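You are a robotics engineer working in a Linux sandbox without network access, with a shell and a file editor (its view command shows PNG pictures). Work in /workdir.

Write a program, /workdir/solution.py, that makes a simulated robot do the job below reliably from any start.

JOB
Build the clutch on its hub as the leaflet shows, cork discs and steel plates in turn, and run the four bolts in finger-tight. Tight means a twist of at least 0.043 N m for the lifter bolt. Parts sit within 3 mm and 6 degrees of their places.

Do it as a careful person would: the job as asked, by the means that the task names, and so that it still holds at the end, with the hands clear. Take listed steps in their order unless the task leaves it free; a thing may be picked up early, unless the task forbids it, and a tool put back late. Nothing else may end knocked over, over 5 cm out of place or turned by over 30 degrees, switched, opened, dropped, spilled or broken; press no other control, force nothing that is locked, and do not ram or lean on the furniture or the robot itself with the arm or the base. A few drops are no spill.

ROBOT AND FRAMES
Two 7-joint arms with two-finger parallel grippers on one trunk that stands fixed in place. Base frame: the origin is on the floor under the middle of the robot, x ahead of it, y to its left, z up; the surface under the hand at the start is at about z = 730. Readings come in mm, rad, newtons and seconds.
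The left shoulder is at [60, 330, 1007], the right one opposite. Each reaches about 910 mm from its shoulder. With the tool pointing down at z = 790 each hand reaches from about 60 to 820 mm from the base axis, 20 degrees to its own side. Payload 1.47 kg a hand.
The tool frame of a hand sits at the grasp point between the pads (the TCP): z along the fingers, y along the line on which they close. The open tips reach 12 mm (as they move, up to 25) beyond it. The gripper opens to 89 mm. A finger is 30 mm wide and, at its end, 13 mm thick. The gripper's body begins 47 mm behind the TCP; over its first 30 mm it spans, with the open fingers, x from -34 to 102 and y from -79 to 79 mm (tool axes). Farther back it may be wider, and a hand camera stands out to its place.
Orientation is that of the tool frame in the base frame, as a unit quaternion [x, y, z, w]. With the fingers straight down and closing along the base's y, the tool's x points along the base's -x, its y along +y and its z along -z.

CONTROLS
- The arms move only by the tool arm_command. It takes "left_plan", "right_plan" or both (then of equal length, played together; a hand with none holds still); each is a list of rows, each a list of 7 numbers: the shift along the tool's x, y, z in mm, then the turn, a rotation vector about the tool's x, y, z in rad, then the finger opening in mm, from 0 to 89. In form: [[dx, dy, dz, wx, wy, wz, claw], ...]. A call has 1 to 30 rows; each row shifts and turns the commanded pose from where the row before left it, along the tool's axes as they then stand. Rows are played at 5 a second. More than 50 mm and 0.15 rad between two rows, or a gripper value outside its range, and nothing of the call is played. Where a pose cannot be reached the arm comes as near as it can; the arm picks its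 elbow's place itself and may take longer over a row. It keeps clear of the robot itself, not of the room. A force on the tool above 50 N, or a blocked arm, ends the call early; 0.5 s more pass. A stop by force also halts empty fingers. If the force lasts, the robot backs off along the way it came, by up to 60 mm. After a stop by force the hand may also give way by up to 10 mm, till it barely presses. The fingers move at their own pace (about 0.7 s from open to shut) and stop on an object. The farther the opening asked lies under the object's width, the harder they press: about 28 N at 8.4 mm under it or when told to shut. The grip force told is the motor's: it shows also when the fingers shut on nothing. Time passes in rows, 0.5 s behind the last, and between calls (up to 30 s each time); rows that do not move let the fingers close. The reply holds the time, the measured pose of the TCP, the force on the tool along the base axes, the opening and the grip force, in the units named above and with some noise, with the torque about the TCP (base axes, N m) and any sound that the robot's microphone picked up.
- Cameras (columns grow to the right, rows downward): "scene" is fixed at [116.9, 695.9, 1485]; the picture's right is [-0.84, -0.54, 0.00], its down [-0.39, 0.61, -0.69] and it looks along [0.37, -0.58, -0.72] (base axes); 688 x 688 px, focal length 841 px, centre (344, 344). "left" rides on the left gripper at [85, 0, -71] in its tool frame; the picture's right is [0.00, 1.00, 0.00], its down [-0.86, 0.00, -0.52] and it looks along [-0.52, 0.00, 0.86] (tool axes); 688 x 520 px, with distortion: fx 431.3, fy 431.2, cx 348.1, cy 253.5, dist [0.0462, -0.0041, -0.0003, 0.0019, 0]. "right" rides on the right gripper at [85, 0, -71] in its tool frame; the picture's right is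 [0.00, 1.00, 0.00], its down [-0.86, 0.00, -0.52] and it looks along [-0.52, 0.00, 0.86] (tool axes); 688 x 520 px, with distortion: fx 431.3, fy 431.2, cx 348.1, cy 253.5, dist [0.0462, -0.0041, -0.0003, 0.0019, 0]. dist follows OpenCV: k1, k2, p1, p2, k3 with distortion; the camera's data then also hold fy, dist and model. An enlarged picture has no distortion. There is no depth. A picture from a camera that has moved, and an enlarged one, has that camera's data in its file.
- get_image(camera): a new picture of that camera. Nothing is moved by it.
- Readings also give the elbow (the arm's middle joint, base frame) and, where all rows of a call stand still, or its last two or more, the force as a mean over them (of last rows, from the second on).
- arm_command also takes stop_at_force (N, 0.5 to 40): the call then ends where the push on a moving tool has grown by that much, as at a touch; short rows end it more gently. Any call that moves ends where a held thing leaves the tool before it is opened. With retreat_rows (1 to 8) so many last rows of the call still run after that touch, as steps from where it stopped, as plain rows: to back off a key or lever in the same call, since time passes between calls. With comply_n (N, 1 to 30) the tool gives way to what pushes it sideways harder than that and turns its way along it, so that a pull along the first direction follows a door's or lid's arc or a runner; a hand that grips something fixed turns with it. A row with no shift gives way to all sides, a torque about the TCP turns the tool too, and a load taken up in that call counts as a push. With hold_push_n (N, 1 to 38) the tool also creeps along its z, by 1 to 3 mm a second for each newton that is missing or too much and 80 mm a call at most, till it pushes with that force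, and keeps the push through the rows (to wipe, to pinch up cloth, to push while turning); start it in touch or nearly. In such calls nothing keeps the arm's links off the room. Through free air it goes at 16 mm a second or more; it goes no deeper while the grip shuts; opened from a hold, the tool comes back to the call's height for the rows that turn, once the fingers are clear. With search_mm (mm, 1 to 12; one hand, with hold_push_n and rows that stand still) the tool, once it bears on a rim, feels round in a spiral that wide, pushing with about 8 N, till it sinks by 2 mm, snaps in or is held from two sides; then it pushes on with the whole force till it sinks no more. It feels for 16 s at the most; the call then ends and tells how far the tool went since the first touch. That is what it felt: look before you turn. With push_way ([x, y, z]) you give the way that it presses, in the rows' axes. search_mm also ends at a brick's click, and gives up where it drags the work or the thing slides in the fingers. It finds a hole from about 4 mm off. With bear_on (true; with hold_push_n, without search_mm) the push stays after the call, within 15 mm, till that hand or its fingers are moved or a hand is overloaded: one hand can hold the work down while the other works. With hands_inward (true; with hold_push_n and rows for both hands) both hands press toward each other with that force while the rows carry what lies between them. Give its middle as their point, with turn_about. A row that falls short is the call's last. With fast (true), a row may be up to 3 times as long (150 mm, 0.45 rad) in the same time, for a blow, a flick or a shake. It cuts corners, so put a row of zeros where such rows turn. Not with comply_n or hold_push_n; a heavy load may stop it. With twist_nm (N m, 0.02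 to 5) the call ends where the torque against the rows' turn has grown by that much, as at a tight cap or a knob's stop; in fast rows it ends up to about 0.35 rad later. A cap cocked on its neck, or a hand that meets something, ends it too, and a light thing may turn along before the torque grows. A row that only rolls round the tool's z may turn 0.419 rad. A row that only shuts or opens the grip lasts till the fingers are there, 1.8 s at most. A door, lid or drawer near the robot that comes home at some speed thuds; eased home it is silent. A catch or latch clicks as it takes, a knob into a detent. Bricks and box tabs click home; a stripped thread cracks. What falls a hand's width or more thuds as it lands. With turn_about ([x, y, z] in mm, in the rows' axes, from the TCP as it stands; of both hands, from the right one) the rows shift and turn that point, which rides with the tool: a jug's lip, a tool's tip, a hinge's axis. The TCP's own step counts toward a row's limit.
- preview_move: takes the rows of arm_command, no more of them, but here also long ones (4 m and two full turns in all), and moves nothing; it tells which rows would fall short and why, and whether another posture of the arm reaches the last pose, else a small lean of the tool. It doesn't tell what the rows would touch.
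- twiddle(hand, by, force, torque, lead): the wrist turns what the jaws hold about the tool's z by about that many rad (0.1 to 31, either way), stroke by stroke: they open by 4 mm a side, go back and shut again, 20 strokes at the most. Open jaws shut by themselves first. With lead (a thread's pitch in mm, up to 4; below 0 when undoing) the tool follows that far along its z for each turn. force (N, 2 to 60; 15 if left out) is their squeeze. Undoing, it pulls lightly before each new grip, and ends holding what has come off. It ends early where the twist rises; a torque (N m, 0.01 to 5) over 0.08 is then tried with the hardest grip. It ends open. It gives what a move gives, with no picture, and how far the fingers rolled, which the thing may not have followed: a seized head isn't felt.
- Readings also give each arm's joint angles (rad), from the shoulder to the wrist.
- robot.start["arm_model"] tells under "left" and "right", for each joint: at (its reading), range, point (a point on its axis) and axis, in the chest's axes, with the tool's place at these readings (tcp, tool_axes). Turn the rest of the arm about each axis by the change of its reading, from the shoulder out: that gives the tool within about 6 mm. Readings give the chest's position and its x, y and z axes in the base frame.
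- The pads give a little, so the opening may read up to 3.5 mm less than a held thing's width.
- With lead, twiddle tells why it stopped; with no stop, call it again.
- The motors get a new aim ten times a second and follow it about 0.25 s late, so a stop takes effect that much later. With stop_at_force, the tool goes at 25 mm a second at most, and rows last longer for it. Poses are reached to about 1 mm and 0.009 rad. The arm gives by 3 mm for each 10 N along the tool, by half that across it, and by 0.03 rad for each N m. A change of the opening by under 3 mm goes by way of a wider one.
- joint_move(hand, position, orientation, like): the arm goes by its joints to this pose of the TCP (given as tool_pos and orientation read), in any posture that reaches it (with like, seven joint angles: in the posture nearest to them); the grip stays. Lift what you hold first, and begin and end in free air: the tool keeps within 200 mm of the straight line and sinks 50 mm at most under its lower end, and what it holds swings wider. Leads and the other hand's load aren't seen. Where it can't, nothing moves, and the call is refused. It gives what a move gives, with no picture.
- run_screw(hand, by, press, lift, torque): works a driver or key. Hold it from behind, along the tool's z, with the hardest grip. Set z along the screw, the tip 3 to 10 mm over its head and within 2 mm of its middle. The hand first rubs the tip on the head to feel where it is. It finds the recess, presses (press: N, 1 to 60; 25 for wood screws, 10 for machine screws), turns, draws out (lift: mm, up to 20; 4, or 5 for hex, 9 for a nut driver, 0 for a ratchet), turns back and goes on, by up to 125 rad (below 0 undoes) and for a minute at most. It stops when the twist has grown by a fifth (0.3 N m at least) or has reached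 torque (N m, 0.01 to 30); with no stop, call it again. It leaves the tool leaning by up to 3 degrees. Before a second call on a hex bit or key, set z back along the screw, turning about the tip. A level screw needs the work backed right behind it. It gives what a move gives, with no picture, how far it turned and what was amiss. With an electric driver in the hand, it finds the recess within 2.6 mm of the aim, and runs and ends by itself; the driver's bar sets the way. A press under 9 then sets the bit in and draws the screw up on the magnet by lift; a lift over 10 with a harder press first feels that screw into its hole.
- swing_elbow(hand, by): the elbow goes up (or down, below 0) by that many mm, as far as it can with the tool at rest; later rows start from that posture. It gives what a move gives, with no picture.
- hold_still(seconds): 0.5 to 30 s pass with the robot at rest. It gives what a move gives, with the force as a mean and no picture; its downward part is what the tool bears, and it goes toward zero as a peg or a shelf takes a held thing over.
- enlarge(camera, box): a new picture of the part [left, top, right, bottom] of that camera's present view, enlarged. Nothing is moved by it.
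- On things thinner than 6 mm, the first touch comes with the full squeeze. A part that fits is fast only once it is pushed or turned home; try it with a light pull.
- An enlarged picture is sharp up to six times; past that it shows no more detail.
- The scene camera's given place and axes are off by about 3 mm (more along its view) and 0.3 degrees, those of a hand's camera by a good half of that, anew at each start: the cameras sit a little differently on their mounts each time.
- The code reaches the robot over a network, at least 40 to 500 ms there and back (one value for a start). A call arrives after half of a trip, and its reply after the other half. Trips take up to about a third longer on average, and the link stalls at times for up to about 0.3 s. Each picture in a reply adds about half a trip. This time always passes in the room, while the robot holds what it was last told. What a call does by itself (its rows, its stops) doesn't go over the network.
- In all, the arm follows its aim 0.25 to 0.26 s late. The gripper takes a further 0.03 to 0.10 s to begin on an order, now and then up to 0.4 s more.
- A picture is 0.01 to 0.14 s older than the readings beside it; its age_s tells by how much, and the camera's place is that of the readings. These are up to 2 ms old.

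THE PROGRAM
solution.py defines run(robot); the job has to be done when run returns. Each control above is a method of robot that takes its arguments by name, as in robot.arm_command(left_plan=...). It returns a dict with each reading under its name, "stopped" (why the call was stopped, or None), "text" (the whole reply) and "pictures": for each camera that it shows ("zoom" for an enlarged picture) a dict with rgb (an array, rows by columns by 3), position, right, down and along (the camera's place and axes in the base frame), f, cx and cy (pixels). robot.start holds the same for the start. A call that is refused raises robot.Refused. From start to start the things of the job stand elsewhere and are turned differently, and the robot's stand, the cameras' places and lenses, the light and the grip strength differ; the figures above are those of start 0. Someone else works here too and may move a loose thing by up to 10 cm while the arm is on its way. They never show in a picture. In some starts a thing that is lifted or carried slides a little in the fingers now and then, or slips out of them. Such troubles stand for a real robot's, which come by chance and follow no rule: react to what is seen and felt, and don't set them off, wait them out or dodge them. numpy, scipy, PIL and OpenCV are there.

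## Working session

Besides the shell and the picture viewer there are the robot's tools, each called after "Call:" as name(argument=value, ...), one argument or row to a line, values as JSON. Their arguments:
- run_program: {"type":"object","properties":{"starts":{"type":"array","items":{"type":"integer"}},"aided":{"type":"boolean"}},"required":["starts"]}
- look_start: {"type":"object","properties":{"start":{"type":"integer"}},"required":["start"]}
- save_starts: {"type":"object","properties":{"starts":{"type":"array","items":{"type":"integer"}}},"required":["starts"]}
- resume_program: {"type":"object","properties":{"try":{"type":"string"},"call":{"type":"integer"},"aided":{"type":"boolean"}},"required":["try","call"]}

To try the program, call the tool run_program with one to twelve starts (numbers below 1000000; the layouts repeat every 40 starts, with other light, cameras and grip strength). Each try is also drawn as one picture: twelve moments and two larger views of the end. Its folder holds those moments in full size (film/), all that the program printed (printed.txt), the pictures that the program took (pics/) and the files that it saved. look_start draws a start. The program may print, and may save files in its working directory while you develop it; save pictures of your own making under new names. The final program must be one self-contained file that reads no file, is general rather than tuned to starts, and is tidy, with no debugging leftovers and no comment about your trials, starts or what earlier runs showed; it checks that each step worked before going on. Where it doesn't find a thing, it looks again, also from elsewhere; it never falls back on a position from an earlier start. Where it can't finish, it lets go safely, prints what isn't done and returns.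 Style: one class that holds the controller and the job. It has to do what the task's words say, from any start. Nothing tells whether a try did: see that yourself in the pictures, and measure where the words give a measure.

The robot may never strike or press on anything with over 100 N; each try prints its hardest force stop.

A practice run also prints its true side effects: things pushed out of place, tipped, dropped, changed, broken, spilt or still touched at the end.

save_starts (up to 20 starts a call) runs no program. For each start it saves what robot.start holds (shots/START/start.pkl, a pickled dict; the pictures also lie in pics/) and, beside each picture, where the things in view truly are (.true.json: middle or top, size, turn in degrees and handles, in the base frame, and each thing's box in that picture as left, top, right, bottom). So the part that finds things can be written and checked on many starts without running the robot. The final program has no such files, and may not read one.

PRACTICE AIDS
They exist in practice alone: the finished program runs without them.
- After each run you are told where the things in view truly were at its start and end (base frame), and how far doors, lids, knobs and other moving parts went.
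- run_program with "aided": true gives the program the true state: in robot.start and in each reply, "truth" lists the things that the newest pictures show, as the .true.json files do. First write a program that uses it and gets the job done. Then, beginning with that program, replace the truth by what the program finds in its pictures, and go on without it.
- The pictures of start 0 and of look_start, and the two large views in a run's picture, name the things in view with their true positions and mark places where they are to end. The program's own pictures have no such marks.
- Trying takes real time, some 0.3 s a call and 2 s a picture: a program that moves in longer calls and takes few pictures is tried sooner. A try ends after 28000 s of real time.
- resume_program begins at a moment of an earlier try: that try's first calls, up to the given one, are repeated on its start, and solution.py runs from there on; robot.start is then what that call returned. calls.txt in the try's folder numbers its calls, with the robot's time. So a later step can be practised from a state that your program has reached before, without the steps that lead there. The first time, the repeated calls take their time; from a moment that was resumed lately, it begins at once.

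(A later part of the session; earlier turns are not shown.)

```bash
cd /workdir && ls && wc -l src/* && python3 dev/build.py && wc -l solution.py && cat dev/hooks.py && cat dev/build.py
```

```text
dev
pics
runs
shots
solution.py
src
start0
view
  110 src/a_base.py
  127 src/b_shapes.py
  267 src/c_fit.py
  117 src/d_hand.py
  186 src/e_room.py
  149 src/f_hint.py
  139 src/m_core.py
  137 src/n_travel.py
  144 src/o_find.py
  247 src/p_handle.py
  260 src/q_job.py
 1883 total
1933 lines
1933 solution.py


# ---- development hooks (not part of the final program)
import pickle as _pk, os as _os, time as _time
np.set_printoptions(precision=2, suppress=True, linewidth=200, legacy='1.25')
_LOG = open('log.txt', 'a', buffering=1) if _os.path.basename(_os.getcwd()) not in ('dev', 'workdir') else None
_N = [0, 0]
RESUME = None
def log(*a):
    print('[%d/%d]' % tuple(_N), *a, file=_LOG)
def desc(t): return '%s %s tilt %.1f yaw %.1f sc %.2f' % (t.kind, t.pose[0], degrees_between(t.pose[1][:, 2], UP), heading(t.pose[1][:, 0]), getattr(t, 'score', 0))
def _hook():
    call, picture, init = Clutch.call, Clutch.picture, Clutch.__init__
    last = [None]
    def call2(self, control, **k):
        self._q = {h: self.joints(h) for h in HANDS}
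        if last[0] not in (None, 'enlarge'):
            with open('states.pk', 'ab') as f: _pk.dump((_N[0], _pk.dumps({a: b for a, b in self.__dict__.items() if a not in ('robot', 'state', 'views')})), f)
        r = call(self, control, **k); _N[0] += 1; last[0] = control
        if r.get('stopped'): log(control, 'STOP', r['stopped'].split(';')[0].split('(the readings')[0][:110].replace('the force on the tool changed by as much as was asked', 'touch'))
        for key in r:
            if 'sound' in key or 'heard' in key: log('SOUND', r[key])
        if control == 'joint_move':
            q = np.array(r[k['hand'] + '_joint angles'])
            if abs(q - k['like']).max() > 0.3: log('JOINTS DIFFER', np.degrees(q).round(), 'asked', np.degrees(k['like']).round(), r[k['hand'] + '_tool_pos'], r[k['hand'] + '_elbow'])
        if control == 'twiddle' or 'search_mm' in k: log(' | '.join(l for l in r['text'].split('\n') if not l.startswith(('left', 'right', 'chest', 't:')))[:420])
        return r
    def picture2(self, hand, box=(0, 0, *FRAME)):
        v = picture(self, hand, box); _N[1] += 1
        d = dict(png=cv2.imencode('.jpg', v.rgb[..., ::-1], [1, 97, cv2.IMWRITE_JPEG_SAMPLING_FACTOR, cv2.IMWRITE_JPEG_SAMPLING_FACTOR_444])[1], pose=v.pose, tool=v.tool, focal=v.focal, centre=v.centre, hand=hand, opening=self.opening(hand), n=tuple(_N), aim=self.aim[hand], measured=self.measured(hand), q=self.state[hand + '_joint angles'], truth=self.state.get('truth'))
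        with open('views.pk', 'ab') as f: _pk.dump(d, f)
        return v
    def init2(self, robot):
        if 'arm_model' not in robot.start: robot.start['arm_model'] = _pk.load(open('/workdir/runs/007_start0/arm.pkl', 'rb'))
        extra = 'chest position' not in robot.start
        if extra: robot.start.update(robot.hold_still(seconds=.5))
        init(self, robot)
        if RESUME:
            _N[0] = RESUME[1] + extra; path = '/workdir/runs/%s/states.pk' % RESUME[0]
            if _os.path.exists(path):
                with open(path, 'rb') as f:
                    while True:
                        try: n, d = _pk.load(f)
                        except EOFError: break
                        if n <= RESUME[1]: keep = d
                    self.__dict__.update(_pk.loads(keep))
                for h in HANDS:
                    if norm(self.aim[h][0] - self.measured(h)[0]) > 3: self.aim[h] = self.measured(h)
    Clutch.call, Clutch.picture, Clutch.__init__ = call2, picture2, init2
_hook()
import glob,sys,re
src=''.join(open(f).read() for f in sorted(glob.glob('/workdir/src/*.py')))
if sys.argv[1:]==['final']:
    src=''.join(l for l in src.splitlines(True) if not l.rstrip().endswith('#D'))
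else:
    src+=open('/workdir/dev/hooks.py').read()
    for a in sys.argv[1:]:
        if ':' in a: src=src.replace('RESUME = None','RESUME = (%r, %s)'%tuple(a.split(':')))
        else: src+='\n\n'+open(f'/workdir/dev/{a}.py').read()
open('/workdir/solution.py','w').write(src); compile(src,'solution.py','exec'); print(len(src.splitlines()),'lines')
```

```bash
cd /workdir && cat src/a_base.py src/b_shapes.py src/q_job.py
```

```text
"""Builds a multi-plate clutch on its hub with two arms and their hand cameras.

Lengths are in mm, angles in radians unless a name or a docstring says degrees.
A pose is a pair (position, rotation matrix).
"""
from bisect import bisect
from functools import partial
from itertools import islice, product
from operator import attrgetter, itemgetter
from types import SimpleNamespace as Record

import cv2
import numpy as np
from scipy.spatial.distance import cdist
from scipy.spatial.transform import Rotation

HANDS = ("left", "right")
RINGS, ROUND, SLIM = ("cork", "steel"), ("cork", "steel", "gold"), ("spring", "bolt")
UP = np.array([0.0, 0.0, 1.0])
FINGERS_DOWN = np.diag([-1.0, 1.0, -1.0])
TABLE = 730.0
RIB_TOP = TABLE + 13
LEVELS = (TABLE, TABLE + 6, RIB_TOP)
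CRUISE = TABLE + 115
HOVER = 15.0
RELEASE = 5.5
ROLL = 23.0
FINGER_TIGHT = 0.1
OVERVIEW, CLOSE_VIEW = 390.0, 250.0
LIKELY = 0.4
DRAW_BACK = 45.0
WORK_AREA = np.array([(-140.0, -465.0), (420.0, 520.0)])


# ---------------------------------------------------------------- geometry

def without(things, thing):
    return [other for other in things if other is not thing]


def unit(v):
    v = np.asarray(v, float)
    return v / np.maximum(np.linalg.norm(v, axis=-1, keepdims=True), 1e-9)


def norm(v):
    return np.linalg.norm(v, axis=-1)


def turn(vector):
    """Rotation matrix of a rotation vector."""
    return cv2.Rodrigues(np.array(vector, float))[0]


def turn_of(matrix):
    return Rotation.from_matrix(matrix).as_rotvec()


def about_x(degrees):
    return turn([np.radians(degrees), 0, 0])


def about_y(degrees):
    return turn([0, np.radians(degrees), 0])


def about_z(degrees):
    return turn([0, 0, np.radians(degrees)])


def swing(start, end):
    """The shortest rotation that takes one direction to another."""
    axis = np.cross(unit(start), unit(end))
    if norm(axis) < 1e-9:
        axis = np.cross(unit(start), [0.6, 0.8, 0.0]) * 1e-8
    return turn(unit(axis * 1e6) * np.arctan2(norm(axis), unit(start) @ unit(end)))


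def degrees_between(a, b):
    return np.degrees(np.arccos(np.clip(unit(a) @ unit(b), -1, 1)))


def wrap(value, period=360.0):
    return (value + period / 2) % period - period / 2


def heading(v):
    """Degrees from the x axis to a vector, seen from above."""
    return np.degrees(np.arctan2(v[1], v[0]))


def spoke(degrees):
    a = np.radians(degrees)
    return np.stack([np.cos(a), np.sin(a), 0 * a], -1)


def to_world(pose, points):
    return np.asarray(points, float) @ pose[1].T + pose[0]


def to_local(pose, points):
    return (np.asarray(points, float) - pose[0]) @ pose[1]


def compose(outer, inner):
    return to_world(outer, inner[0]), outer[1] @ inner[1]


def inverse(pose):
    return -pose[1].T @ pose[0], pose[1].T


# ------------------------------------------------------------------ shapes
# A shape has its origin under its middle and z along its axis. It is a set of
# edge points (place, tangent, normal of the wall, +1 for an upper edge or -1
# for a lower one, 1 if the edge looks the same at any turn about z) and a set
# of tubes (x, y, inner radius, outer radius, bottom, top) that hide edges.

def arc(radius, degrees, centre=(0, 0), hole=False):
    """Points of a circle at the given angles, with the normals of its wall."""
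    way = spoke(np.asarray(degrees, float).ravel())
    return way * radius + [*centre, 0], -way if hole else way


def circle(radius, count, centre=(0, 0), hole=False):
    return arc(radius, (np.arange(count) + 0.5) * 360 / count, centre, hole)


def repeated(points, normals, count, first=0.0):
    turns = [about_z(first + 360 / count * k) for k in range(count)]
    flat = [np.c_[np.array(a, float), np.zeros(len(a))] for a in (points, normals)]
    return tuple(np.vstack([a @ t.T for t in turns]) for a in flat)


def edge(contour, z, side=1, is_round=False):
    points, normals = contour
    tags = np.tile([side, is_round], (len(points), 1))
    return np.c_[points + z * UP, np.cross(UP, normals), normals, tags]


def wall(contour, bottom, top, is_round=False):
    return np.vstack([edge(contour, top, 1, is_round), edge(contour, bottom, -1, is_round)])


def shape(edges, tubes, period, flanks=()):
    tubes = np.array(tubes, float)
    return Record(edges=np.vstack(edges), tubes=tubes, period=period, flanks=flanks,
                  radius=(norm(tubes[:, :2]) + tubes[:, 3]).max(), height=tubes[:, 5].max())


def twelfths(*offsets):
    return np.add.outer(np.arange(12) * 30.0, offsets)


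def teeth(root, tip, width):
    """Tips and flanks of twelve square teeth."""
    way, half, middle = np.sign(tip - root), width / 2, (root + tip) / 2
    return repeated([(tip, -half / 2), (tip, half / 2), (middle, -half), (middle, half)],
                    [(way, 0), (way, 0), (0, -1), (0, 1)], 12)


def star_rim():
    half = np.array([(20.4, 5), (22.2, 9), (23.2, 14.3), (22.5, 18.7)])
    slant = spoke(np.array([-25.0, -21, 0, 22]))[:, :2]
    return repeated([(19, 0), *half, (21.1, 21.1), *half[:, ::-1]],
                    [(1, 0), *slant, (0.707, 0.707), *slant[:, ::-1]], 4)


def hub_shape():
    sides = ([(58.6, y) for y in range(-60, 61, 15)], [(x, 68.4) for x in range(-48, 49, 16)])
    edges = [wall(circle(51.8, 60), FLANGE_TOP - 4, FLANGE_TOP, True),
             edge(circle(36.1, 48), DRUM_TOP, 1, True),
             edge(circle(34.2, 48, hole=True), DRUM_TOP, 1, True),
             edge(repeated(sides[0], [(1, 0)] * len(sides[0]), 2), 0),
             edge(repeated(sides[1], [(0, 1)] * len(sides[1]), 2), 0)]
    edges += [edge(circle(3.15, 12, p, hole=True), POST_TOP) for p in POSTS]
    posts = [(*p, 0, 5, 30, POST_TOP) for p in POSTS]
    tubes = [(0, 0, 0, 51.8, FLANGE_TOP - 4, FLANGE_TOP), (0, 0, 34.2, 36.1, FLANGE_TOP, DRUM_TOP),
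             (0, 0, 34.2, 39, FLANGE_TOP, DRUM_TOP - 6), (0, 0, 0, 25, 0, FLANGE_TOP),
             *[(*screw, 0, 7.5, 0, 5.5) for screw in SCREWS]]
    return shape(edges, tubes + posts, 180, [(*p, 5, DRUM_TOP + 2, POST_TOP - 2) for p in POSTS])


def bolt_shape():
    corners = [[*(5.77 * spoke(angle) + z * UP), *UP, *spoke(angle + slant), 0, 0]
               for angle in np.arange(30.0, 360, 60) for z, slant in ((15.5, -25), (16.7, 25), (17.9, -25), (19.1, 25))]
    edges = [edge(circle(4.45, 16), 21, 1, True), wall(circle(7, 28), 13, 14.15, True),
             edge(circle(2.9, 10), 0.4, -1, True), corners,
             edge(repeated([(5, -1.73), (5, 0), (5, 1.73)], [(1, 0)] * 3, 6), 20.4)]
    return shape(edges, [(0, 0, 0, 3, 0, 13), (0, 0, 0, 7, 13, 14.15), (0, 0, 0, 5.2, 14.15, 20.4)], 60,
                 [(0, 0, 2.8, 1, 12)])


def coil(turns=5.5, end=0.9, rise=2.05, radius=6.8, low=1.08):
    """The middle of a spring's wire; the coils at its ends lie closer."""
    along = np.linspace(0, turns, int(turns * 64))
    heights = np.interp(along, [0, end, turns - end, turns], [low, low + rise, 22 - low - rise, 22 - low])
    return radius * spoke(360 * along) + heights[:, None] * UP


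COIL, WIRE = coil(), 1.06
POST = 14.85
POSTS = [(POST, POST), (-POST, -POST), (-POST, POST), (POST, -POST)]
SCREWS = list(product((-48, 48), (-58, 58)))
FLANGE, FLANGE_TOP, DRUM_TOP, POST_TOP = 51.8, 26.0, 51.8, 71.6
BASE_SIZE, BASE_TOP, BOLT_SEAT = np.array([58.6, 68.4]), TABLE + 8, 61.7
STEPS = [*[(RINGS[k % 2], (0, 0, FLANGE_TOP - 0.2 + 2.22 * k)) for k in range(7)], ("gold", (0, 0, 41.8)),
         *[("spring", (*post, 46.0)) for post in POSTS], ("star", (0, 0, 68.2)), *[("bolt", (*post, 68.0)) for post in POSTS]]
NAMES = {"cork": "cork disc", "steel": "steel plate", "gold": "pressure plate", "spring": "spring",
         "star": "star plate", "bolt": "bolt"}
SHAPES = {
    "hub": hub_shape(),
    "posts": shape([edge(circle(3.15, 24, p, hole=True), POST_TOP) for p in POSTS],
                   [(*p, 0, 5, 30, POST_TOP) for p in POSTS], 90),
    "cork": shape([edge(arc(50.7, twelfths(3.5, 11, 19, 26.5)), 3, 1, True),
                   edge(circle(40.7, 48, hole=True), 3, 1, True),
                   edge(circle(40.05, 48, hole=True), 2.1, 1, True),
                   edge(circle(40.05, 48, hole=True), 0.7, -1, True),
                   edge(teeth(52, 57, 11.2), 2.3)],
                  [(0, 0, 40.1, 51, 0, 3)], 30),
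    "steel": shape([wall(circle(51.1, 72), 0, 2, True),
                    wall(arc(40.2, twelfths(8, 15, 22), hole=True), 0, 2, True),
                    edge(teeth(40.2, 37.3, 6.2), 2)],
                   [(0, 0, 40.2, 51.1, 0, 2)], 30),
    "gold": shape([edge(circle(51.5, 60), 13.4, 1, True), edge(circle(52.9, 60), 12, 1, True),
                   edge(circle(52.9, 60), 1, -1, True),
                   edge(circle(29.7, 40, hole=True), 12.6, 1, True),
                   edge(circle(11.3, 20, hole=True), 3.4, 1, True),
                   *[edge(circle(5.5, 12, p, hole=True), 3.4) for p in POSTS]],
                  [(0, 0, 29.3, 53, 0, 12.4), (0, 0, 11.3, 30, 0, 3.4)], 90),
    "star": shape([wall(star_rim(), 0.4, 4.7),
                   edge(circle(10.45, 28), 7.5, 1, True), edge(circle(7, 20), 7.5, 1, True),
                   *[edge(circle(5.5, 12, p, hole=True), 5) for p in POSTS]],
                  [(0, 0, 5, 13, 0, 8), *[(*p, 5.5, 8.5, 0, 5) for p in POSTS]], 90),
    "spring": shape([wall(circle(6.85, 24), 1.8, 20.2, True)], [(0, 0, 5.7, 8, 0, 22)], 360),
    "bolt": bolt_shape(),
}

    # --------------------------------------------------------- clearing a way

    def free_spots(self, radius, near):
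        """Places on the bench with room for a part, flat ones close to a point first."""
        taken = footprint(np.vstack([skin(thing) for thing in [self.hub, *self.loose]]), 6) | ~self.area
        room, flat = (CELL * cv2.distanceTransform(np.uint8(mask), cv2.DIST_L2, 3)[::8, ::8] for mask in (~taken, self.plain))
        cost = norm(GRID[::8, ::8] - near[:2]) / 100 + 3 * (flat < radius) + np.maximum(0, radius + 50 - room) / 10
        fits = room > radius + 15
        return GRID[::8, ::8][fits][np.argsort(cost[fits])]

    def park(self, hand):
        """Sets the load down on a free spot of the bench, or failing that where it is."""
        load, obstacles = self.load[hand], self.obstacles(hand)
        start = compose(self.tool(hand), load.held)
        level = swing(start[1][:, 2], UP) @ start[1]
        spots = self.free_spots(SHAPES[load.kind].radius, (start[0] + self.hub.pose[0]) / 2)
        poses = (compose((np.r_[spot, RIB_TOP + 8], about_z(yaw) @ level), inverse(load.held))
                 for spot, yaw in product(spots[:120:3], (0, 45, -45, 90, -90)))
        poses = (pose for pose in poses if self.room(moved(pose, np.r_[-12 * UP, 0, 0, 0]), obstacles, load.width + 9) > 6
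                 and self.strain(hand, pose, obstacles) is not None)
        any(self.travel(hand, pose) for pose in islice(poses, 5))
        self.shift(hand, (TABLE - 1 - self.lowest(hand, self.aim[hand])) * UP, 2, stop_at_force=3)
        if self.holds(hand):
            self.loose.append(Record(kind=load.kind, pose=compose(self.tool(hand), load.held), failures=0,
                                     doubt=spread(2, 3, 5, 3)))
            log('PARKED', desc(self.loose[-1]))  #D
        self.let_go(hand, load.width + 9)
        self.shift(hand, 30 * UP, 6)

    def shove_choices(self, thing):
        """The shoves that an arm can give a thing, each with its hand and its cost."""
        obstacles = self.surroundings(thing)
        near = obstacles[norm(obstacles[:, :3] - middle(thing)) < 260]
        shoves = sorted(shoves_for(thing, near, self.hub), key=lambda shove: shove.cost + 3 * self.tries_at(shove.start))
        for shove in shoves:
            position, axes = shove.start
            stops = [(position + offset, axes) for offset in
                     (*np.outer(np.linspace(0, shove.length, 8), shove.way), *np.outer((-20, -DRAW_BACK), axes[:, 2]))]
            if all(self.room(stop, near, shove.opening, floor=BASE_TOP + 2) > 0.7 for stop in stops):
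                for hand in HANDS:
                    strains = [self.strain(hand, stop, obstacles) for stop in (stops[0], stops[7], self.lifted(hand, stops[-1]))]
                    if None not in strains:
                        yield shove.cost + 3 * self.tries_at(shove.start) + 0.5 * max(strains), hand, shove

    def shove(self, thing):
        """Pushes a thing with the side of a finger to where it can be gripped."""
        for _, hand, shove in sorted(islice(self.shove_choices(thing), 12), key=itemgetter(0))[:5]:
            position, axes = shove.start
            log('SHOVE', hand, desc(thing), 'rel', middle(thing) - self.hub.pose[0], 'way', shove.way, shove.length, 'z', axes[:, 2], 'cost %.1f' % shove.cost)  #D
            self.tried.append(shove.start)
            self.make_way_for(hand)
            self.set_claw(hand, shove.opening)
            if not self.travel(hand, (position - DRAW_BACK * axes[:, 2], axes)):
                continue
            if norm(position - self.hub.pose[0]) < 130:
                position = position + self.see_hub(hand, self.look(hand))[0].pose[0] - self.hub.pose[0]
            if not self.slide(hand, (position, axes), 3, stop_at_force=4):
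                self.shift(hand, -1.5 * axes[:, 2], 2)
            if norm(self.aim[hand][0] - position) < 7:
                self.shift(hand, shove.length * shove.way, 3, stop_at_force=12)
                log('  shoved', self.aim[hand][0] - position)  #D
                thing.pose = (thing.pose[0] + shove.way * ((self.aim[hand][0] - position) @ shove.way - 5), thing.pose[1])
                self.shift(hand, -3 * shove.way, 3)
            self.shift(hand, -DRAW_BACK * axes[:, 2], 6, stop_at_force=12)
            thing.failures = 0
            self.look_at(thing)
            return
        log('NO SHOVE', desc(thing))  #D

    def clear_under_flange(self, kind):
        """Finds all four parts of a kind and brings out those that cannot be gripped under the flange."""
        for _ in range(8):
            self.search(kind, len(POSTS))
            stuck = [thing for thing in self.of_kind(kind) if self.off_axis(thing) < FLANGE + 14 and not self.best_grip(thing)]
            if not stuck:
                break
            if self.look_at(stuck[0]):
                self.shove(stuck[0])

    # --------------------------------------------------------------- fetching

    def off_axis(self, thing):
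        return norm((middle(thing) - self.hub.pose[0])[:2])

    def look_at(self, thing):
        """Takes stock close to a thing; tells whether it is still there."""
        place = middle(thing)
        if thing.kind in SLIM and self.off_axis(thing) < FLANGE + 6 and self.height_of(thing) < FLANGE_TOP:
            self.peek_under(heading(place - self.hub.pose[0]))
        else:
            self.inspect(place, CLOSE_VIEW)
        if any(other is thing for other in self.loose):
            return True
        if not any(norm(middle(other) - place) < 40 for other in self.of_kind(thing.kind)):
            self.inspect(place, OVERVIEW)
        return False

    def effort(self, thing):
        """How hard a part is to take; one that is left on the hub comes before all others."""
        return (8 * any(lies_on(other, thing) for other in self.loose) - 3 * any(lies_on(thing, other) for other in self.loose)
                - 30 * (self.height_of(thing) > FLANGE_TOP - 2) + thing.failures + self.off_axis(thing) / 200)

    def top_of_pile(self, thing):
        for _ in range(4):
            thing = next((other for other in self.loose if lies_on(other, thing)), thing)
        return thing

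    def best_grip(self, thing):
        """The hand and the grip that suit a thing best, or None."""
        choices = []
        over_hub = (self.hub.pose[0] + 100 * UP, hand_axes(180, 0))
        for rank, hand in enumerate(self.hands_for(middle(thing))):
            handicap = 1.5 * rank + 2 * (self.posture(hand, over_hub) is None) + 6 * self.setbacks.count((hand, thing.kind))
            if not choices or handicap < choices[0][0]:
                choices += [(cost + handicap, hand, grip) for cost, grip in islice(self.grip_choices(hand, thing), 1)]
        return min(choices, key=itemgetter(0))[1:] if choices else None

    def fetch(self, kind):
        """Picks up a part of a kind, first clearing what is in its way; gives the hand that holds it, or None."""
        for _ in range(14):
            if not self.search(kind, 1):
                break
            wanted = min(self.of_kind(kind), key=self.effort)
            if not self.look_at(wanted):
                continue
            thing = self.top_of_pile(wanted)
            choice = self.best_grip(thing)
            thing.failures += 1
            if choice is None or thing.failures > 3 and thing.kind not in ROUND:
                self.shove(thing)
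            elif self.pick_up(choice[0], thing, choice[1]):
                if thing.kind == kind:
                    return choice[0]
                self.park(choice[0])
        return None

    # --------------------------------------------------------------- building

    def see_on_hub(self, hand, kind, place):
        """The part that has been let go over a place, with its pose taken against the hub, or None."""
        if not self.view_from(hand, self.hub.pose[0] + DRUM_TOP * UP, 220, (62, 72, 52)):
            return None
        points = skin(self.hub)
        view = self.look(hand, points[points[:, 2] > BASE_TOP + 15], 10)
        seat = Record(kind=kind, pose=compose(self.hub.pose, place))
        hub = fit(view, "hub", self.hub.pose, spread(1.5, 1.5, 0.3, 0.3), [seat, *self.built])
        rises = np.arange(0, (DRUM_TOP if kind in RINGS else POST_TOP) + 4 - place[0][2], 6)
        found = max((fit(view, kind, compose(hub.pose, (place[0] + rise * UP, place[1])), spread(1, 3, 4, 2),
                         [hub], kind == "spring") for rise in rises), key=attrgetter("score"))
        log('RESULT', desc(found), to_local(hub.pose, found.pose[0]), 'for', place[0], 'hub %.2f' % hub.score)  #D
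        found.pose, found.failures = compose(self.hub.pose, compose(inverse(hub.pose), found.pose)), 0
        return found if found.score > LIKELY else None

    def misfit(self, part, place):
        """How far a part is from its place: sideways and upward in mm, tilt and twist in degrees."""
        offset, axes = compose(inverse(compose(self.hub.pose, place)), part.pose)
        twist = 0 if part.kind in SLIM else wrap(heading(axes[:, 0]), SHAPES[part.kind].period)
        return np.array([norm(offset[:2]), offset[2], degrees_between(axes[:, 2], UP), twist])

    def settle(self, hand, part, twist):
        """Presses lightly on both sides of a disc or plate on the drum and turns it back by its twist."""
        self.set_claw(hand, 85)
        obstacles, over = self.obstacles(hand), self.hub.pose[0] + (DRUM_TOP + 10 + tip_reach(85)) * UP
        poses = [(over, hand_axes(yaw, 0)) for yaw in (180, 135, 225, 90, 270)]
        if any(self.travel(hand, pose) for pose in poses if self.strain(hand, pose, obstacles) is not None):
            self.shift(hand, (self.height_of(part) - DRUM_TOP - 10) * UP, 2, stop_at_force=3)
            rolls = [np.radians(twist) / 4] * 4 if abs(twist) > 2.5 else [0.04, -0.04, -0.04, 0.04]
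            self.play(hand, [[0, 0, 0, 0, 0, roll, 85] for roll in [0, 0, *rolls, 0]], hold_push_n=3)
            self.shift(hand, (over[2] - self.aim[hand][0][2]) * UP, 5)

    def seat(self, hand, kind, place):
        """Checks the part that has been let go and helps it down; tells whether it is in its place."""
        for attempt in range(4):
            part = self.see_on_hub(hand, kind, place) or self.see_on_hub(hand, kind, place)
            if part is None:
                return False
            miss = self.misfit(part, place)
            if (abs(miss) < (2.4, 2.2, 4.5, 4.5)).all():
                self.built.append(part)
                return True
            log('MISFIT', miss)  #D
            if miss[1] < -2.2 and kind in RINGS:
                return False
            if kind not in RINGS or miss[0] > 4 or attempt == 3:
                break
            self.settle(hand, part, miss[3])
        part.doubt = spread(1.5, 1.5, 2, 2)
        self.loose.append(part)
        return False

    def tighten(self, hand, place):
        """Runs in the bolt that has been let go in its post; tells whether it is there."""
        bolt = Record(kind="bolt", pose=compose(self.hub.pose, place), seen=False, tight=False)
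        self.built.append(bolt)
        for worker in (hand, hand, *without(HANDS, hand)):
            self.make_way_for(worker)
            bolt.tight = self.run_in(worker, bolt)
            if bolt.tight:
                break
        if not bolt.seen:
            self.built.pop()
        return bolt.seen

    def add_part(self, kind, place):
        """Fetches a part and fits it; tells whether it is in its place."""
        for _ in range(6):
            hand = self.fetch(kind)
            if hand is None:
                return False
            turned = self.put_on(hand, place)
            if turned is None and self.holds(hand):
                self.setbacks.append((hand, kind))
                self.shift(hand, 20 * UP, 5)
                self.park(hand)
                continue
            self.let_go(hand, self.load[hand].width + RELEASE)
            self.shift(hand, 25 * UP, 8)
            if turned is not None and (self.tighten(hand, turned) if kind == "bolt" else self.seat(hand, kind, turned)):
                return True
            self.inspect(self.hub.pose[0], 300)
        return False

    def build(self):
        """Builds the clutch; gives what is not done, or None."""
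        for hand in HANDS:
            self.swing_to(hand, self.rest_pose(hand), self.posture(hand, self.rest_pose(hand)))
            self.set_claw(hand, WIDE_OPEN)
            self.calibrate(hand)
        if not self.find_hub():
            return "the hub was not found, so nothing is built"
        self.survey()
        for t in sorted(self.loose, key=attrgetter('kind')): log('LOOSE', middle(t), desc(t))  #D
        return self.follow_leaflet()

    def follow_leaflet(self):
        for number, (kind, position) in list(enumerate(STEPS))[len(self.built):]:
            log('STEP', number, kind, self.state['t'], 'cpu %.0f' % _time.process_time())  #D
            if kind == "star":
                self.clear_under_flange("bolt")
            if not self.add_part(kind, (np.array(position, float), np.eye(3))):
                return "these parts are not fitted: " + ", ".join(NAMES[name] for name, _ in STEPS[number:])
        slack = sum(part.kind == "bolt" and not part.tight for part in self.built)
        return f"{slack} of the bolts did not come tight" if slack else None

    def work(self):
        """Does the job, then empties the hands and takes them clear."""
        try:
            undone = self.build()
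        except self.robot.Refused as refusal:
            undone = f"the work was broken off with {len(self.built)} of {len(STEPS)} parts fitted ({refusal})"
        for hand in HANDS:
            if self.load[hand]:
                self.park(hand)
            self.rest(hand)
        print(f"Not done: {undone}." if undone else "The clutch is built and its four bolts are finger-tight.")


def run(robot):
    Clutch(robot).work()
```

```bash
cd /workdir && cat src/m_core.py src/n_travel.py src/o_find.py
```

```text
# ------------------------------------------------------------------ the job

class Clutch:
    """Drives the robot and builds the clutch."""

    def __init__(self, robot):
        self.robot = robot
        self.state = dict(robot.start)
        self.arms = {hand: self.read_arm(hand) for hand in HANDS}
        self.aim = {hand: self.measured(hand) for hand in HANDS}
        self.claw = {hand: self.opening(hand) for hand in HANDS}
        self.mount = {hand: MOUNT for hand in HANDS}
        self.bench_edge = -487.0
        self.leaflet = np.zeros((0, 4))
        self.bench = np.zeros(GRID.shape[:2], np.uint8)
        self.area, self.plain = self.bench > 0, self.bench > 0
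        self.tried, self.setbacks = [], []
        self.hub, self.sightings = None, []
        self.loose, self.built = [], []
        self.load = dict.fromkeys(HANDS)

    # -------------------------------------------------------------- readings

    def read_arm(self, hand):
        model = self.state["arm_model"][hand]
        chest, points = np.array(self.state["chest position"], float), np.array(model["point"], float)
        return Record(chest=chest, points=points, axes=unit(model["axis"]), at=np.array(model["at"]),
                      limits=np.array(model["range"]), shoulder=chest + points[0],
                      tool=(np.array(model["tcp"]), np.array(model["tool_axes"]).T),
                      side=1 if hand == "right" else -1)

    def call(self, control, **arguments):
        reply = getattr(self.robot, control)(**arguments)
        self.state.update(reply)
        return reply

    def measured(self, hand):
        return (np.array(self.state[hand + "_tool_pos"], float),
                Rotation.from_quat(self.state[hand + "_orientation"]).as_matrix())

    def opening(self, hand):
        return float(np.clip(self.state[hand + "_opening"], 0, WIDE_OPEN))

    def tool(self, hand):
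        """Best guess of the tool's pose: the reading and the aim each err by about as much."""
        change = change_between(self.aim[hand], self.measured(hand))
        return moved(self.aim[hand], change * (0.55 if norm(change[:3]) < 3 else 1))

    # ---------------------------------------------------------------- motion

    def play(self, hand, rows, **options):
        """Plays rows; tells whether they ran to their end."""
        rows = [[float(value) for value in row] for row in rows]
        reply = self.call("arm_command", **{hand + "_plan": rows}, **options)
        for row in rows:
            self.aim[hand] = compose(self.aim[hand], (row[:3], turn(row[3:6])))
        gave_way = "hold_push_n" in options or "comply_n" in options
        if reply["stopped"] or gave_way or norm(self.aim[hand][0] - self.measured(hand)[0]) > 8:
            self.aim[hand] = self.measured(hand)
        return not reply["stopped"]

    def slide(self, hand, pose, step=20.0, **options):
        """Moves the tool along a straight line, so many mm a row."""
        start = self.aim[hand]
        change = change_between(start, pose)
        count = int(max(1, np.ceil(norm(change[:3]) / step), np.ceil(norm(change[3:]) / 0.12)))
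        poses = [moved(start, change * k / count) for k in range(count + 1)]
        steps = [compose(inverse(a), b) for a, b in zip(poses, poses[1:])]
        rows = [[*shift, *turn_of(axes), self.claw[hand]] for shift, axes in steps]
        return all(self.play(hand, rows[k:k + 30], **options) for k in range(0, count, 30))

    def shift(self, hand, offset, step=20.0, **options):
        return self.slide(hand, (self.aim[hand][0] + offset, self.aim[hand][1]), step, **options)

    def set_claw(self, hand, opening, rows=1):
        self.claw[hand] = float(np.clip(opening, 0, WIDE_OPEN))
        self.play(hand, [[0, 0, 0, 0, 0, 0, self.claw[hand]]] * rows)

    def press(self, hand, force, way=-UP, rows=5, **options):
        """Creeps on along a way until the tool pushes with a force."""
        self.play(hand, [[0, 0, 0, 0, 0, 0, self.claw[hand]]] * rows, hold_push_n=force,
                  push_way=(way @ self.aim[hand][1]).tolist(), **options)

    def posture(self, hand, pose):
        """Joint angles that reach a pose and keep the arm off the wall, or None."""
        for lean in (0, 25, 50, 80):
            angles = arm_angles(self.arms[hand], pose, lean)
            if angles is None or hand == "left":
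                return angles
            if forearm_edge(*arm_chain(self.arms[hand], angles)[:2]) > self.bench_edge:
                return angles
        return None

    def swing_to(self, hand, pose, angles, splits=3):
        """A move by the joints, split up if it is refused; tells whether it got there."""
        try:
            reply = self.call("joint_move", hand=hand, position=pose[0].tolist(), like=angles.tolist(),
                              orientation=Rotation.from_matrix(pose[1]).as_quat().tolist())
        except self.robot.Refused as refusal:
            log('REFUSED', refusal)  #D
            between = 0.6 * self.joints(hand) + 0.4 * angles
            return (splits > 0 and self.swing_to(hand, arm_chain(self.arms[hand], between)[2], between, splits - 1)
                    and self.swing_to(hand, pose, angles, splits - 1))
        arrived = not reply["stopped"] and norm(self.measured(hand)[0] - pose[0]) < 6
        self.aim[hand] = pose if arrived else self.measured(hand)
        return arrived

    # -------------------------------------------------------------- pictures

    def picture(self, hand, box=(0, 0, *FRAME)):
        reply = self.call("enlarge", camera=hand, box=[int(side) for side in box])
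        view = make_view(reply["pictures"]["zoom"])
        view.hand, view.tool = hand, self.tool(hand)
        view.pose = compose(view.tool, self.mount[hand])
        return view

    def look(self, hand, points=None, margin=8.0):
        """A picture, enlarged to these points and a margin in mm, with the fingers masked out."""
        box = (0, 0, *FRAME)
        if points is not None:
            local = to_local(compose(self.tool(hand), self.mount[hand]), np.atleast_2d(points))
            depth = np.maximum(local[:, 2:], 30)
            pixels, pad = LENS_CENTRE + LENS_FOCAL * local[:, :2] / depth, LENS_FOCAL * margin / depth
            low, high = (np.clip(corner, 0, FRAME) for corner in ((pixels - pad).min(0), (pixels + pad).max(0)))
            size = FRAME * min(1, max(*((high - low) / FRAME), 0.17))
            corner = np.clip((low + high - size) / 2, 0, FRAME - size)
            box = (*corner, *(corner + size))
        view = self.picture(hand, box)
        for block in hand_boxes(self.opening(hand))[:6]:
            corners = project(view, to_world(view.tool, box_corners(block + [[-0.5], [0.5]])))
            cv2.fillConvexPoly(view.free, cv2.convexHull(np.rint(corners).astype(np.int32)), 0)
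        return view

    def calibrate(self, hand):
        """Finds where the camera really sits on its hand, from the open fingers in its picture."""
        views = [self.picture(hand, (left, 248, left + 360, 520)) for left in (0, 328)]
        self.mount[hand] = mount_from_fingers(views, WIDE_OPEN - 0.1)

    # ---------------------------------------------------------------- travel

    def joints(self, hand):
        return np.array(self.state[hand + "_joint angles"], float)

    def surroundings(self, apart_from=None):
        """All that stands on the bench."""
        things = without([self.hub, *self.built, *self.loose], apart_from) if self.hub else []
        base = [balls(to_world(self.hub.pose, BASE_PLATE), 3)] if self.hub else []
        return np.vstack([self.leaflet, *base] + [balls(skin(thing), 0) for thing in things])

    def obstacles(self, hand):
        """All that a hand must keep clear of, the other arm included."""
        other = HANDS[1 - HANDS.index(hand)]
        points, _, tool = arm_chain(self.arms[other], self.joints(other))
        others_hand = to_world(tool, [(0, 0, -20), (0, -35, -70), (0, 35, -70), (55, 0, -80), (0, 0, -140)])
        return np.vstack([self.surroundings(), arm_balls(points) + [0, 0, 0, 20], balls(others_hand, 70)])

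    def room(self, pose, obstacles, opening, shut=None, floor=RIB_TOP + 4):
        """The least clearance of a hand at this pose; its body needs more than its fingers."""
        boxes = hand_boxes(opening, shut)
        local = to_local(pose, obstacles[:, :3])
        near = norm(local - [20, 0, -120]) < 200 + obstacles[:, 3]
        corners = to_world(pose, box_corners(boxes))
        gaps = np.minimum(box_gaps(boxes, local[near], obstacles[near, 3]),
                          corners[..., 1].min(1) - self.bench_edge + 14)
        return min(gaps[:4].min(), gaps[4:6].min() - 2, gaps[6:].min() - 5, corners[4:, :, 2].min() - floor)

    def arm_room(self, hand, angles, obstacles):
        points, ways, _ = arm_chain(self.arms[hand], angles)
        links = arm_balls(points)
        gap = min(ball_gap(links, obstacles[obstacles[:, 2] > TABLE + 45]), links[:, 2].min() - TABLE - 85)
        if hand == "right":
            gap = min(gap, forearm_edge(points, ways) - self.bench_edge + 5, links[:, 1].min() - 50 - self.bench_edge)
        return gap

    def strain(self, hand, pose, obstacles):
        """How awkward a pose is for an arm, or None where the arm cannot take it."""
        angles = self.posture(hand, pose)
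        if angles is None or self.arm_room(hand, angles, obstacles) < 0:
            return None
        return (max(0, abs(angles[6]) - 1.6) + max(0, abs(angles[4]) - 1.0) + 8 * max(0, 0.4 - abs(angles[5]))
                + 4 * max(0, 1.0 - angles[3]) + 3 * max(0, angles[3] - 2.7) + 2 * abs(angles[2]))

    def load_points(self, hand, pose):
        load = self.load[hand]
        return to_world(compose(pose, load.held), SURFACES[load.kind][::5]) if load else np.zeros((0, 3))

    def lowest(self, hand, pose):
        corners = to_world(pose, box_corners(hand_boxes(self.opening(hand)))).reshape(-1, 3)
        return np.vstack([corners, self.load_points(hand, pose)])[:, 2].min()

    def lifted(self, hand, pose):
        return pose[0] + UP * max(0, CRUISE - self.lowest(hand, pose)), pose[1]

    def path_is_clear(self, hand, start, end, obstacles):
        """Whether a move by the joints draws away from all that is near and meets nothing."""
        first, last = (arm_chain(self.arms[hand], angles)[2] for angles in (start, end))
        change = change_between(first, last)
        upright = norm(change[:2]) < 8 and norm(change[3:]) < 0.1 and abs(end - start).max() < 0.6
        length = max(norm(change[:3]) + 100 * norm(change[3:]), 150 * abs(end - start).max())
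        shares = np.linspace(0, 1, int(length / 18) + 3)
        rooms, heights = [], []
        for share in shares:
            angles = start + share * (end - start)
            pose = arm_chain(self.arms[hand], angles)[2]
            carried = self.load_points(hand, pose)
            gaps = [self.room(pose, obstacles, self.opening(hand)), self.arm_room(hand, angles, obstacles) + 12]
            if len(carried):
                near = obstacles[norm(obstacles[:, :3] - carried.mean(0)) < 80 + obstacles[:, 3]]
                gaps += [ball_gap(balls(carried, 0), near), carried[:, 1].min() - self.bench_edge + 14]
            rooms.append(min(gaps))
            heights.append(self.lowest(hand, pose))

        def keeps(values, enough, slope):
            ramps = np.minimum(values[0] + slope * length * shares, values[-1] + slope * length * (1 - shares))
            return (values >= np.minimum(enough, ramps - 2)).all()

        if upright:
            return keeps(rooms, 2, 0)
        return keeps(rooms, 10, 0.1) and keeps(heights, TABLE + 50, 0.6)

    def rest_pose(self, hand):
        return np.array([430, 330 if hand == "left" else self.bench_edge + 170, 960.0]), hand_axes(180, 0)

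    def travel(self, hand, pose):
        """Takes the tool to a pose by a clear route; tells whether it got there."""
        obstacles = self.obstacles(hand)
        high, over, rest = self.lifted(hand, self.aim[hand]), self.lifted(hand, pose), self.rest_pose(hand)
        halfway = ((high[0] + over[0]) / 2 + [-40, 0, 80], rest[1])
        for route in ([pose], [over, pose], [high, pose], [high, over, pose], [high, halfway, over, pose],
                      [high, rest, over, pose]):
            stops = [self.aim[hand]] + route
            route = [b for a, b in zip(stops, route) if b is pose or norm(change_between(a, b)) > 1e-3]
            postures = [self.joints(hand)] + [self.posture(hand, stop) for stop in route]
            if all(angles is not None for angles in postures) and all(
                    self.path_is_clear(hand, a, b, obstacles) for a, b in zip(postures, postures[1:])):
                log('travel', hand, len(route), pose[0], np.degrees(postures[-1]).round())  #D
                if all(self.swing_to(hand, stop, angles) for stop, angles in zip(route, postures[1:])):
                    return True
                break
        log('NO TRAVEL', hand, pose[0], pose[1][:, 2], pose[1][:, 0])  #D
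        return False

    def rest(self, hand):
        pose = self.rest_pose(hand)
        if norm(self.aim[hand][0] - pose[0]) > 10 and not self.travel(hand, pose):
            self.shift(hand, self.lifted(hand, self.aim[hand])[0] - self.aim[hand][0] + 20 * UP, stop_at_force=15)
            self.travel(hand, pose)

    def make_way_for(self, hand):
        self.rest(HANDS[1 - HANDS.index(hand)])

    def hands_for(self, point):
        return HANDS if point[1] > 0 else HANDS[::-1]

    def view_from(self, hand, point, distance, slopes=(90, 75, 62), bearings=range(0, 360, 45)):
        """Takes a camera to where it sees a point from one of these elevations and bearings."""
        self.make_way_for(hand)
        obstacles, choices = self.obstacles(hand), []
        for (rank, slope), bearing in product(enumerate(slopes), bearings):
            eye = point + distance * (spoke(float(bearing)) * np.cos(np.radians(slope)) + UP * np.sin(np.radians(slope)))
            for roll in range(0, 360, 30) if slope < 89 or bearing == bearings[0] else ():
                camera = swing(-UP, point - eye) @ about_z(roll) @ about_x(180 - 9)
                pose = compose((eye, camera), inverse(self.mount[hand]))
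                if degrees_between(pose[1][:, 2], -UP) < 78 and self.lowest(hand, pose) > TABLE + 45:
                    strain = self.strain(hand, pose, obstacles)
                    if strain is not None:
                        away = abs(self.posture(hand, pose) - self.joints(hand)).max()
                        choices.append((strain + 2.5 * rank + 0.5 * away, pose))
        poses = (pose for _, pose in sorted(choices, key=itemgetter(0))
                 if self.room(pose, obstacles, WIDE_OPEN, self.opening(hand)) > 12)
        arrived = any(self.travel(hand, pose) for pose in islice(poses, 4))
        if arrived and self.opening(hand) < WIDE_OPEN - 2:
            self.set_claw(hand, WIDE_OPEN)
        return arrived

    # --------------------------------------------------------------- looking

    def covers_of(self, thing):
        return without([self.hub, *self.built, *self.loose], thing)

    def see_again(self, hand, thing, doubt):
        """Fits a thing anew where it is thought to be; tells whether it is there."""
        view = self.look(hand, skin(thing), 5 + 2 * np.sqrt(doubt[0, 0]))
        found = fit(view, thing.kind, thing.pose, doubt, self.covers_of(thing))
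        log('  again', desc(found), 'moved', change_between(thing.pose, found.pose)[:3])  #D
        if convincing(found):
            thing.pose, thing.doubt = found.pose, found.doubt + camera_doubt(view, found)
        return convincing(found)

    def find_hub(self):
        """Looks over the bench for the hub; tells whether it is found."""
        for x, y in ((470, -110), (470, 130), (470, -290), (640, -110), (640, 130), (340, 0)):
            hand = self.hands_for((x, y))[0]
            if self.view_from(hand, np.array([x, y, TABLE]), OVERVIEW):
                for point in hub_hints(plan_of(self.look(hand), BASE_TOP + 15))[:3]:
                    view = self.look(hand, point, 95)
                    foot = on_level(view, project(view, point), BASE_TOP + FLANGE_TOP) - FLANGE_TOP * UP
                    hub = max((fit(view, "hub", (foot, about_z(yaw)), spread(5, 1, 0.3, 5)) for yaw in (0, -15, 15)),
                              key=attrgetter("score"))
                    log('hub', desc(hub))  #D
                    if hub.score > LIKELY:
                        self.hub = hub
                        return True
        return False

    def see_hub(self, hand, view):
        """The hub and what is on it as this camera places them; while it is bare, the sighting is kept."""
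        hub = self.hub
        if in_sight(view, skin(hub)).mean() > 0.6:
            found = fit(self.look(hand, skin(hub)), "hub", hub.pose, spread(2.5, 2, 0.3, 0.6), self.built)
            log('  hub', desc(found))  #D
            hub = found if found.score > LIKELY else hub
        if hub is not self.hub and not self.built:
            self.sightings.append((*hub.pose[0][:2], heading(hub.pose[1][:, 0]), pixels_per_mm(view, hub.pose[0]) ** 2))
            x, y, yaw = np.average(np.array(self.sightings)[:, :3], 0, [row[3] for row in self.sightings])
            self.hub.pose = (np.array([x, y, BASE_TOP]), about_z(yaw))
        shift = compose(hub.pose, inverse(self.hub.pose))
        return [hub] + [Record(kind=part.kind, pose=compose(shift, part.pose)) for part in self.built]

    def map_bench(self, plan):
        """Adds to the map of the bench, and from it finds the edge by the wall and the foot of the leaflet."""
        ground = opened(plan.wood | plan.yellow | plan.green | plan.blue, 4).astype(np.uint8)
        outlines = cv2.findContours(ground, cv2.RETR_EXTERNAL, cv2.CHAIN_APPROX_SIMPLE)[0]
        cv2.drawContours(self.bench, [line for line in outlines if cv2.contourArea(line) > 2000], -1, 1, cv2.FILLED)
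        self.plain |= opened(plan.shown & (abs(plan.edges) < 0.3), 12)
        offset = GRID - self.hub.pose[0][:2]
        inside = ((offset > WORK_AREA[0]) & (offset < WORK_AREA[1])).all(-1)
        rows, columns = ((self.bench * inside).sum(axis) > 40 for axis in (1, 0))
        self.bench_edge = min([self.bench_edge, *GRID[0, columns, 1]])
        beyond = np.cumsum(opened(self.bench == 0, 16) & (offset[..., 0] > 265), 0) > 0
        self.area = cv2.erode(np.uint8(np.outer(rows, columns) & ~beyond), disc(8)) > 0
        feet = GRID[beyond.argmax(0), np.arange(GRID.shape[1])][beyond.any(0) & inside.any(0)][::7]
        self.leaflet = np.array([(x + 8 + 0.4 * z, y, TABLE + z, 12) for x, y in feet for z in range(0, 300, 15)
                                 if x < self.hub.pose[0][0] + WORK_AREA[1][0] - 40]).reshape(-1, 4)

    def note(self, hand, point, kinds, fixed):
        """Looks closely at a hint, and lists the part that is there if it is a new one."""
        view = self.look(hand, point, SHAPES[kinds[0]].radius + 18)
        on_base = (abs(to_local(self.hub.pose, point)[:2]) < BASE_SIZE).all()
        floor = BASE_TOP if on_base or kinds[0] not in SLIM else TABLE + 3
        found = recognise(view, point, kinds, floor, fixed + (self.loose if kinds == ROUND else []))
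        log('  hint', kinds[0], point[:2], 'proof %.2f' % found.proof, desc(found))  #D
        if not convincing(found, 0.06):
            return
        wide = found.kind in ROUND
        taken = [middle(other) for other in self.loose + fixed[1:] if (other.kind in ROUND) == wide]
        taken += [] if wide else [to_world(fixed[0].pose, (*screw, 3)) for screw in SCREWS]
        apart = norm(project(view, np.reshape(taken, (-1, 3))) - project(view, middle(found)))
        if (apart > (3 if wide else 8) * pixels_per_mm(view, point)).all():
            found.doubt, found.failures = found.doubt + camera_doubt(view, found), 0
            self.loose.append(found)
            log('NEW', desc(found))  #D

    def take_stock(self, hand, centre, reach):
        """Brings the list of loose parts up to date, as far as the camera sees them round a point."""
        view = self.look(hand)
        fixed = self.see_hub(hand, view) if norm((self.hub.pose[0] - centre)[:2]) < reach + 70 else [self.hub, *self.built]
        from_above = view.pose[1][2, 2] < -0.75
        if from_above:
            self.map_bench(plan_of(view, TABLE))
        for thing in list(self.loose):
            points = skin(thing)
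            shown = (in_sight(view, points) & ~behind_things(points, view, fixed)).mean()
            if shown > 0.6 and norm((middle(thing) - centre)[:2]) < reach:
                if not self.see_again(hand, thing, thing.doubt + camera_doubt(view, thing)) and shown > 0.8:
                    self.loose = without(self.loose, thing)
                    log('GONE', desc(thing))  #D
        plan = plan_of(view, PART_LEVEL)
        allowed = self.area & (norm(GRID - centre[:2]) < reach) & (cv2.erode(np.uint8(plan.shown), disc(6)) > 0)
        unseen = allowed & (cv2.erode(np.uint8(plan.shown), disc(20)) > 0) & from_above
        for _ in range(12):
            hints = round_hints(plan, fixed + self.loose, unseen)
            if not hints:
                break
            unseen &= ~footprint(hints[0], 8)
            self.note(hand, hints[0], ROUND, fixed)
        for point in star_hints(plan, allowed & ~explained_by(plan, fixed + self.of_kind("star") + self.of_kind("gold"), 6))[:2]:
            self.note(hand, point, ("star",), fixed)
        for kind in SLIM:
            for point in patch_hints(plan, fixed + self.loose, allowed, kind)[:8]:
                self.note(hand, point, (kind,), fixed)

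    def inspect(self, point, distance, slopes=(90, 75, 62), bearings=range(0, 360, 45)):
        """Takes stock round a point with whichever camera can get there."""
        for hand in self.hands_for(point):
            if self.view_from(hand, point, distance, slopes, bearings):
                log('inspect', hand, point, distance, slopes)  #D
                self.take_stock(hand, point, 0.6 * distance)
                return

    def stations(self):
        """Points that cover the work area, those on the right of the hub first."""
        offsets = [(-20, -110), (205, -110), (205, -345), (-20, -345), (-20, 125), (205, 125), (205, 360), (-20, 360)]
        return [np.r_[self.hub.pose[0][:2] + offset, TABLE] for offset in offsets]

    def peek_under(self, bearing):
        """Takes stock of what lies under the hub's flange on one side."""
        point = self.hub.pose[0] + 25 * spoke(float(bearing)) + 8 * UP
        self.inspect(point, 210, (33, 40), (bearing, bearing - 20, bearing + 20))

    def survey(self):
        for point in self.stations():
            self.inspect(point, OVERVIEW)
        for bearing in (135, 225, 315, 45):
            self.peek_under(bearing)

    def of_kind(self, kind):
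        return [thing for thing in self.loose if thing.kind == kind]

    def search(self, kind, count):
        """Looks round, and again from elsewhere, till so many parts of a kind are known; tells whether they are."""
        looks = [partial(self.inspect, self.hub.pose[0], 300)]
        looks += [partial(self.peek_under, bearing) for bearing in range(0, 360, 60) if kind in SLIM]
        looks += [partial(self.inspect, point, distance, slopes)
                  for distance, slopes in ((OVERVIEW, (90, 75)), (320, (58, 70))) for point in self.stations()]
        while looks and len(self.of_kind(kind)) < count:
            looks.pop(0)()
        return len(self.of_kind(kind)) >= count
```

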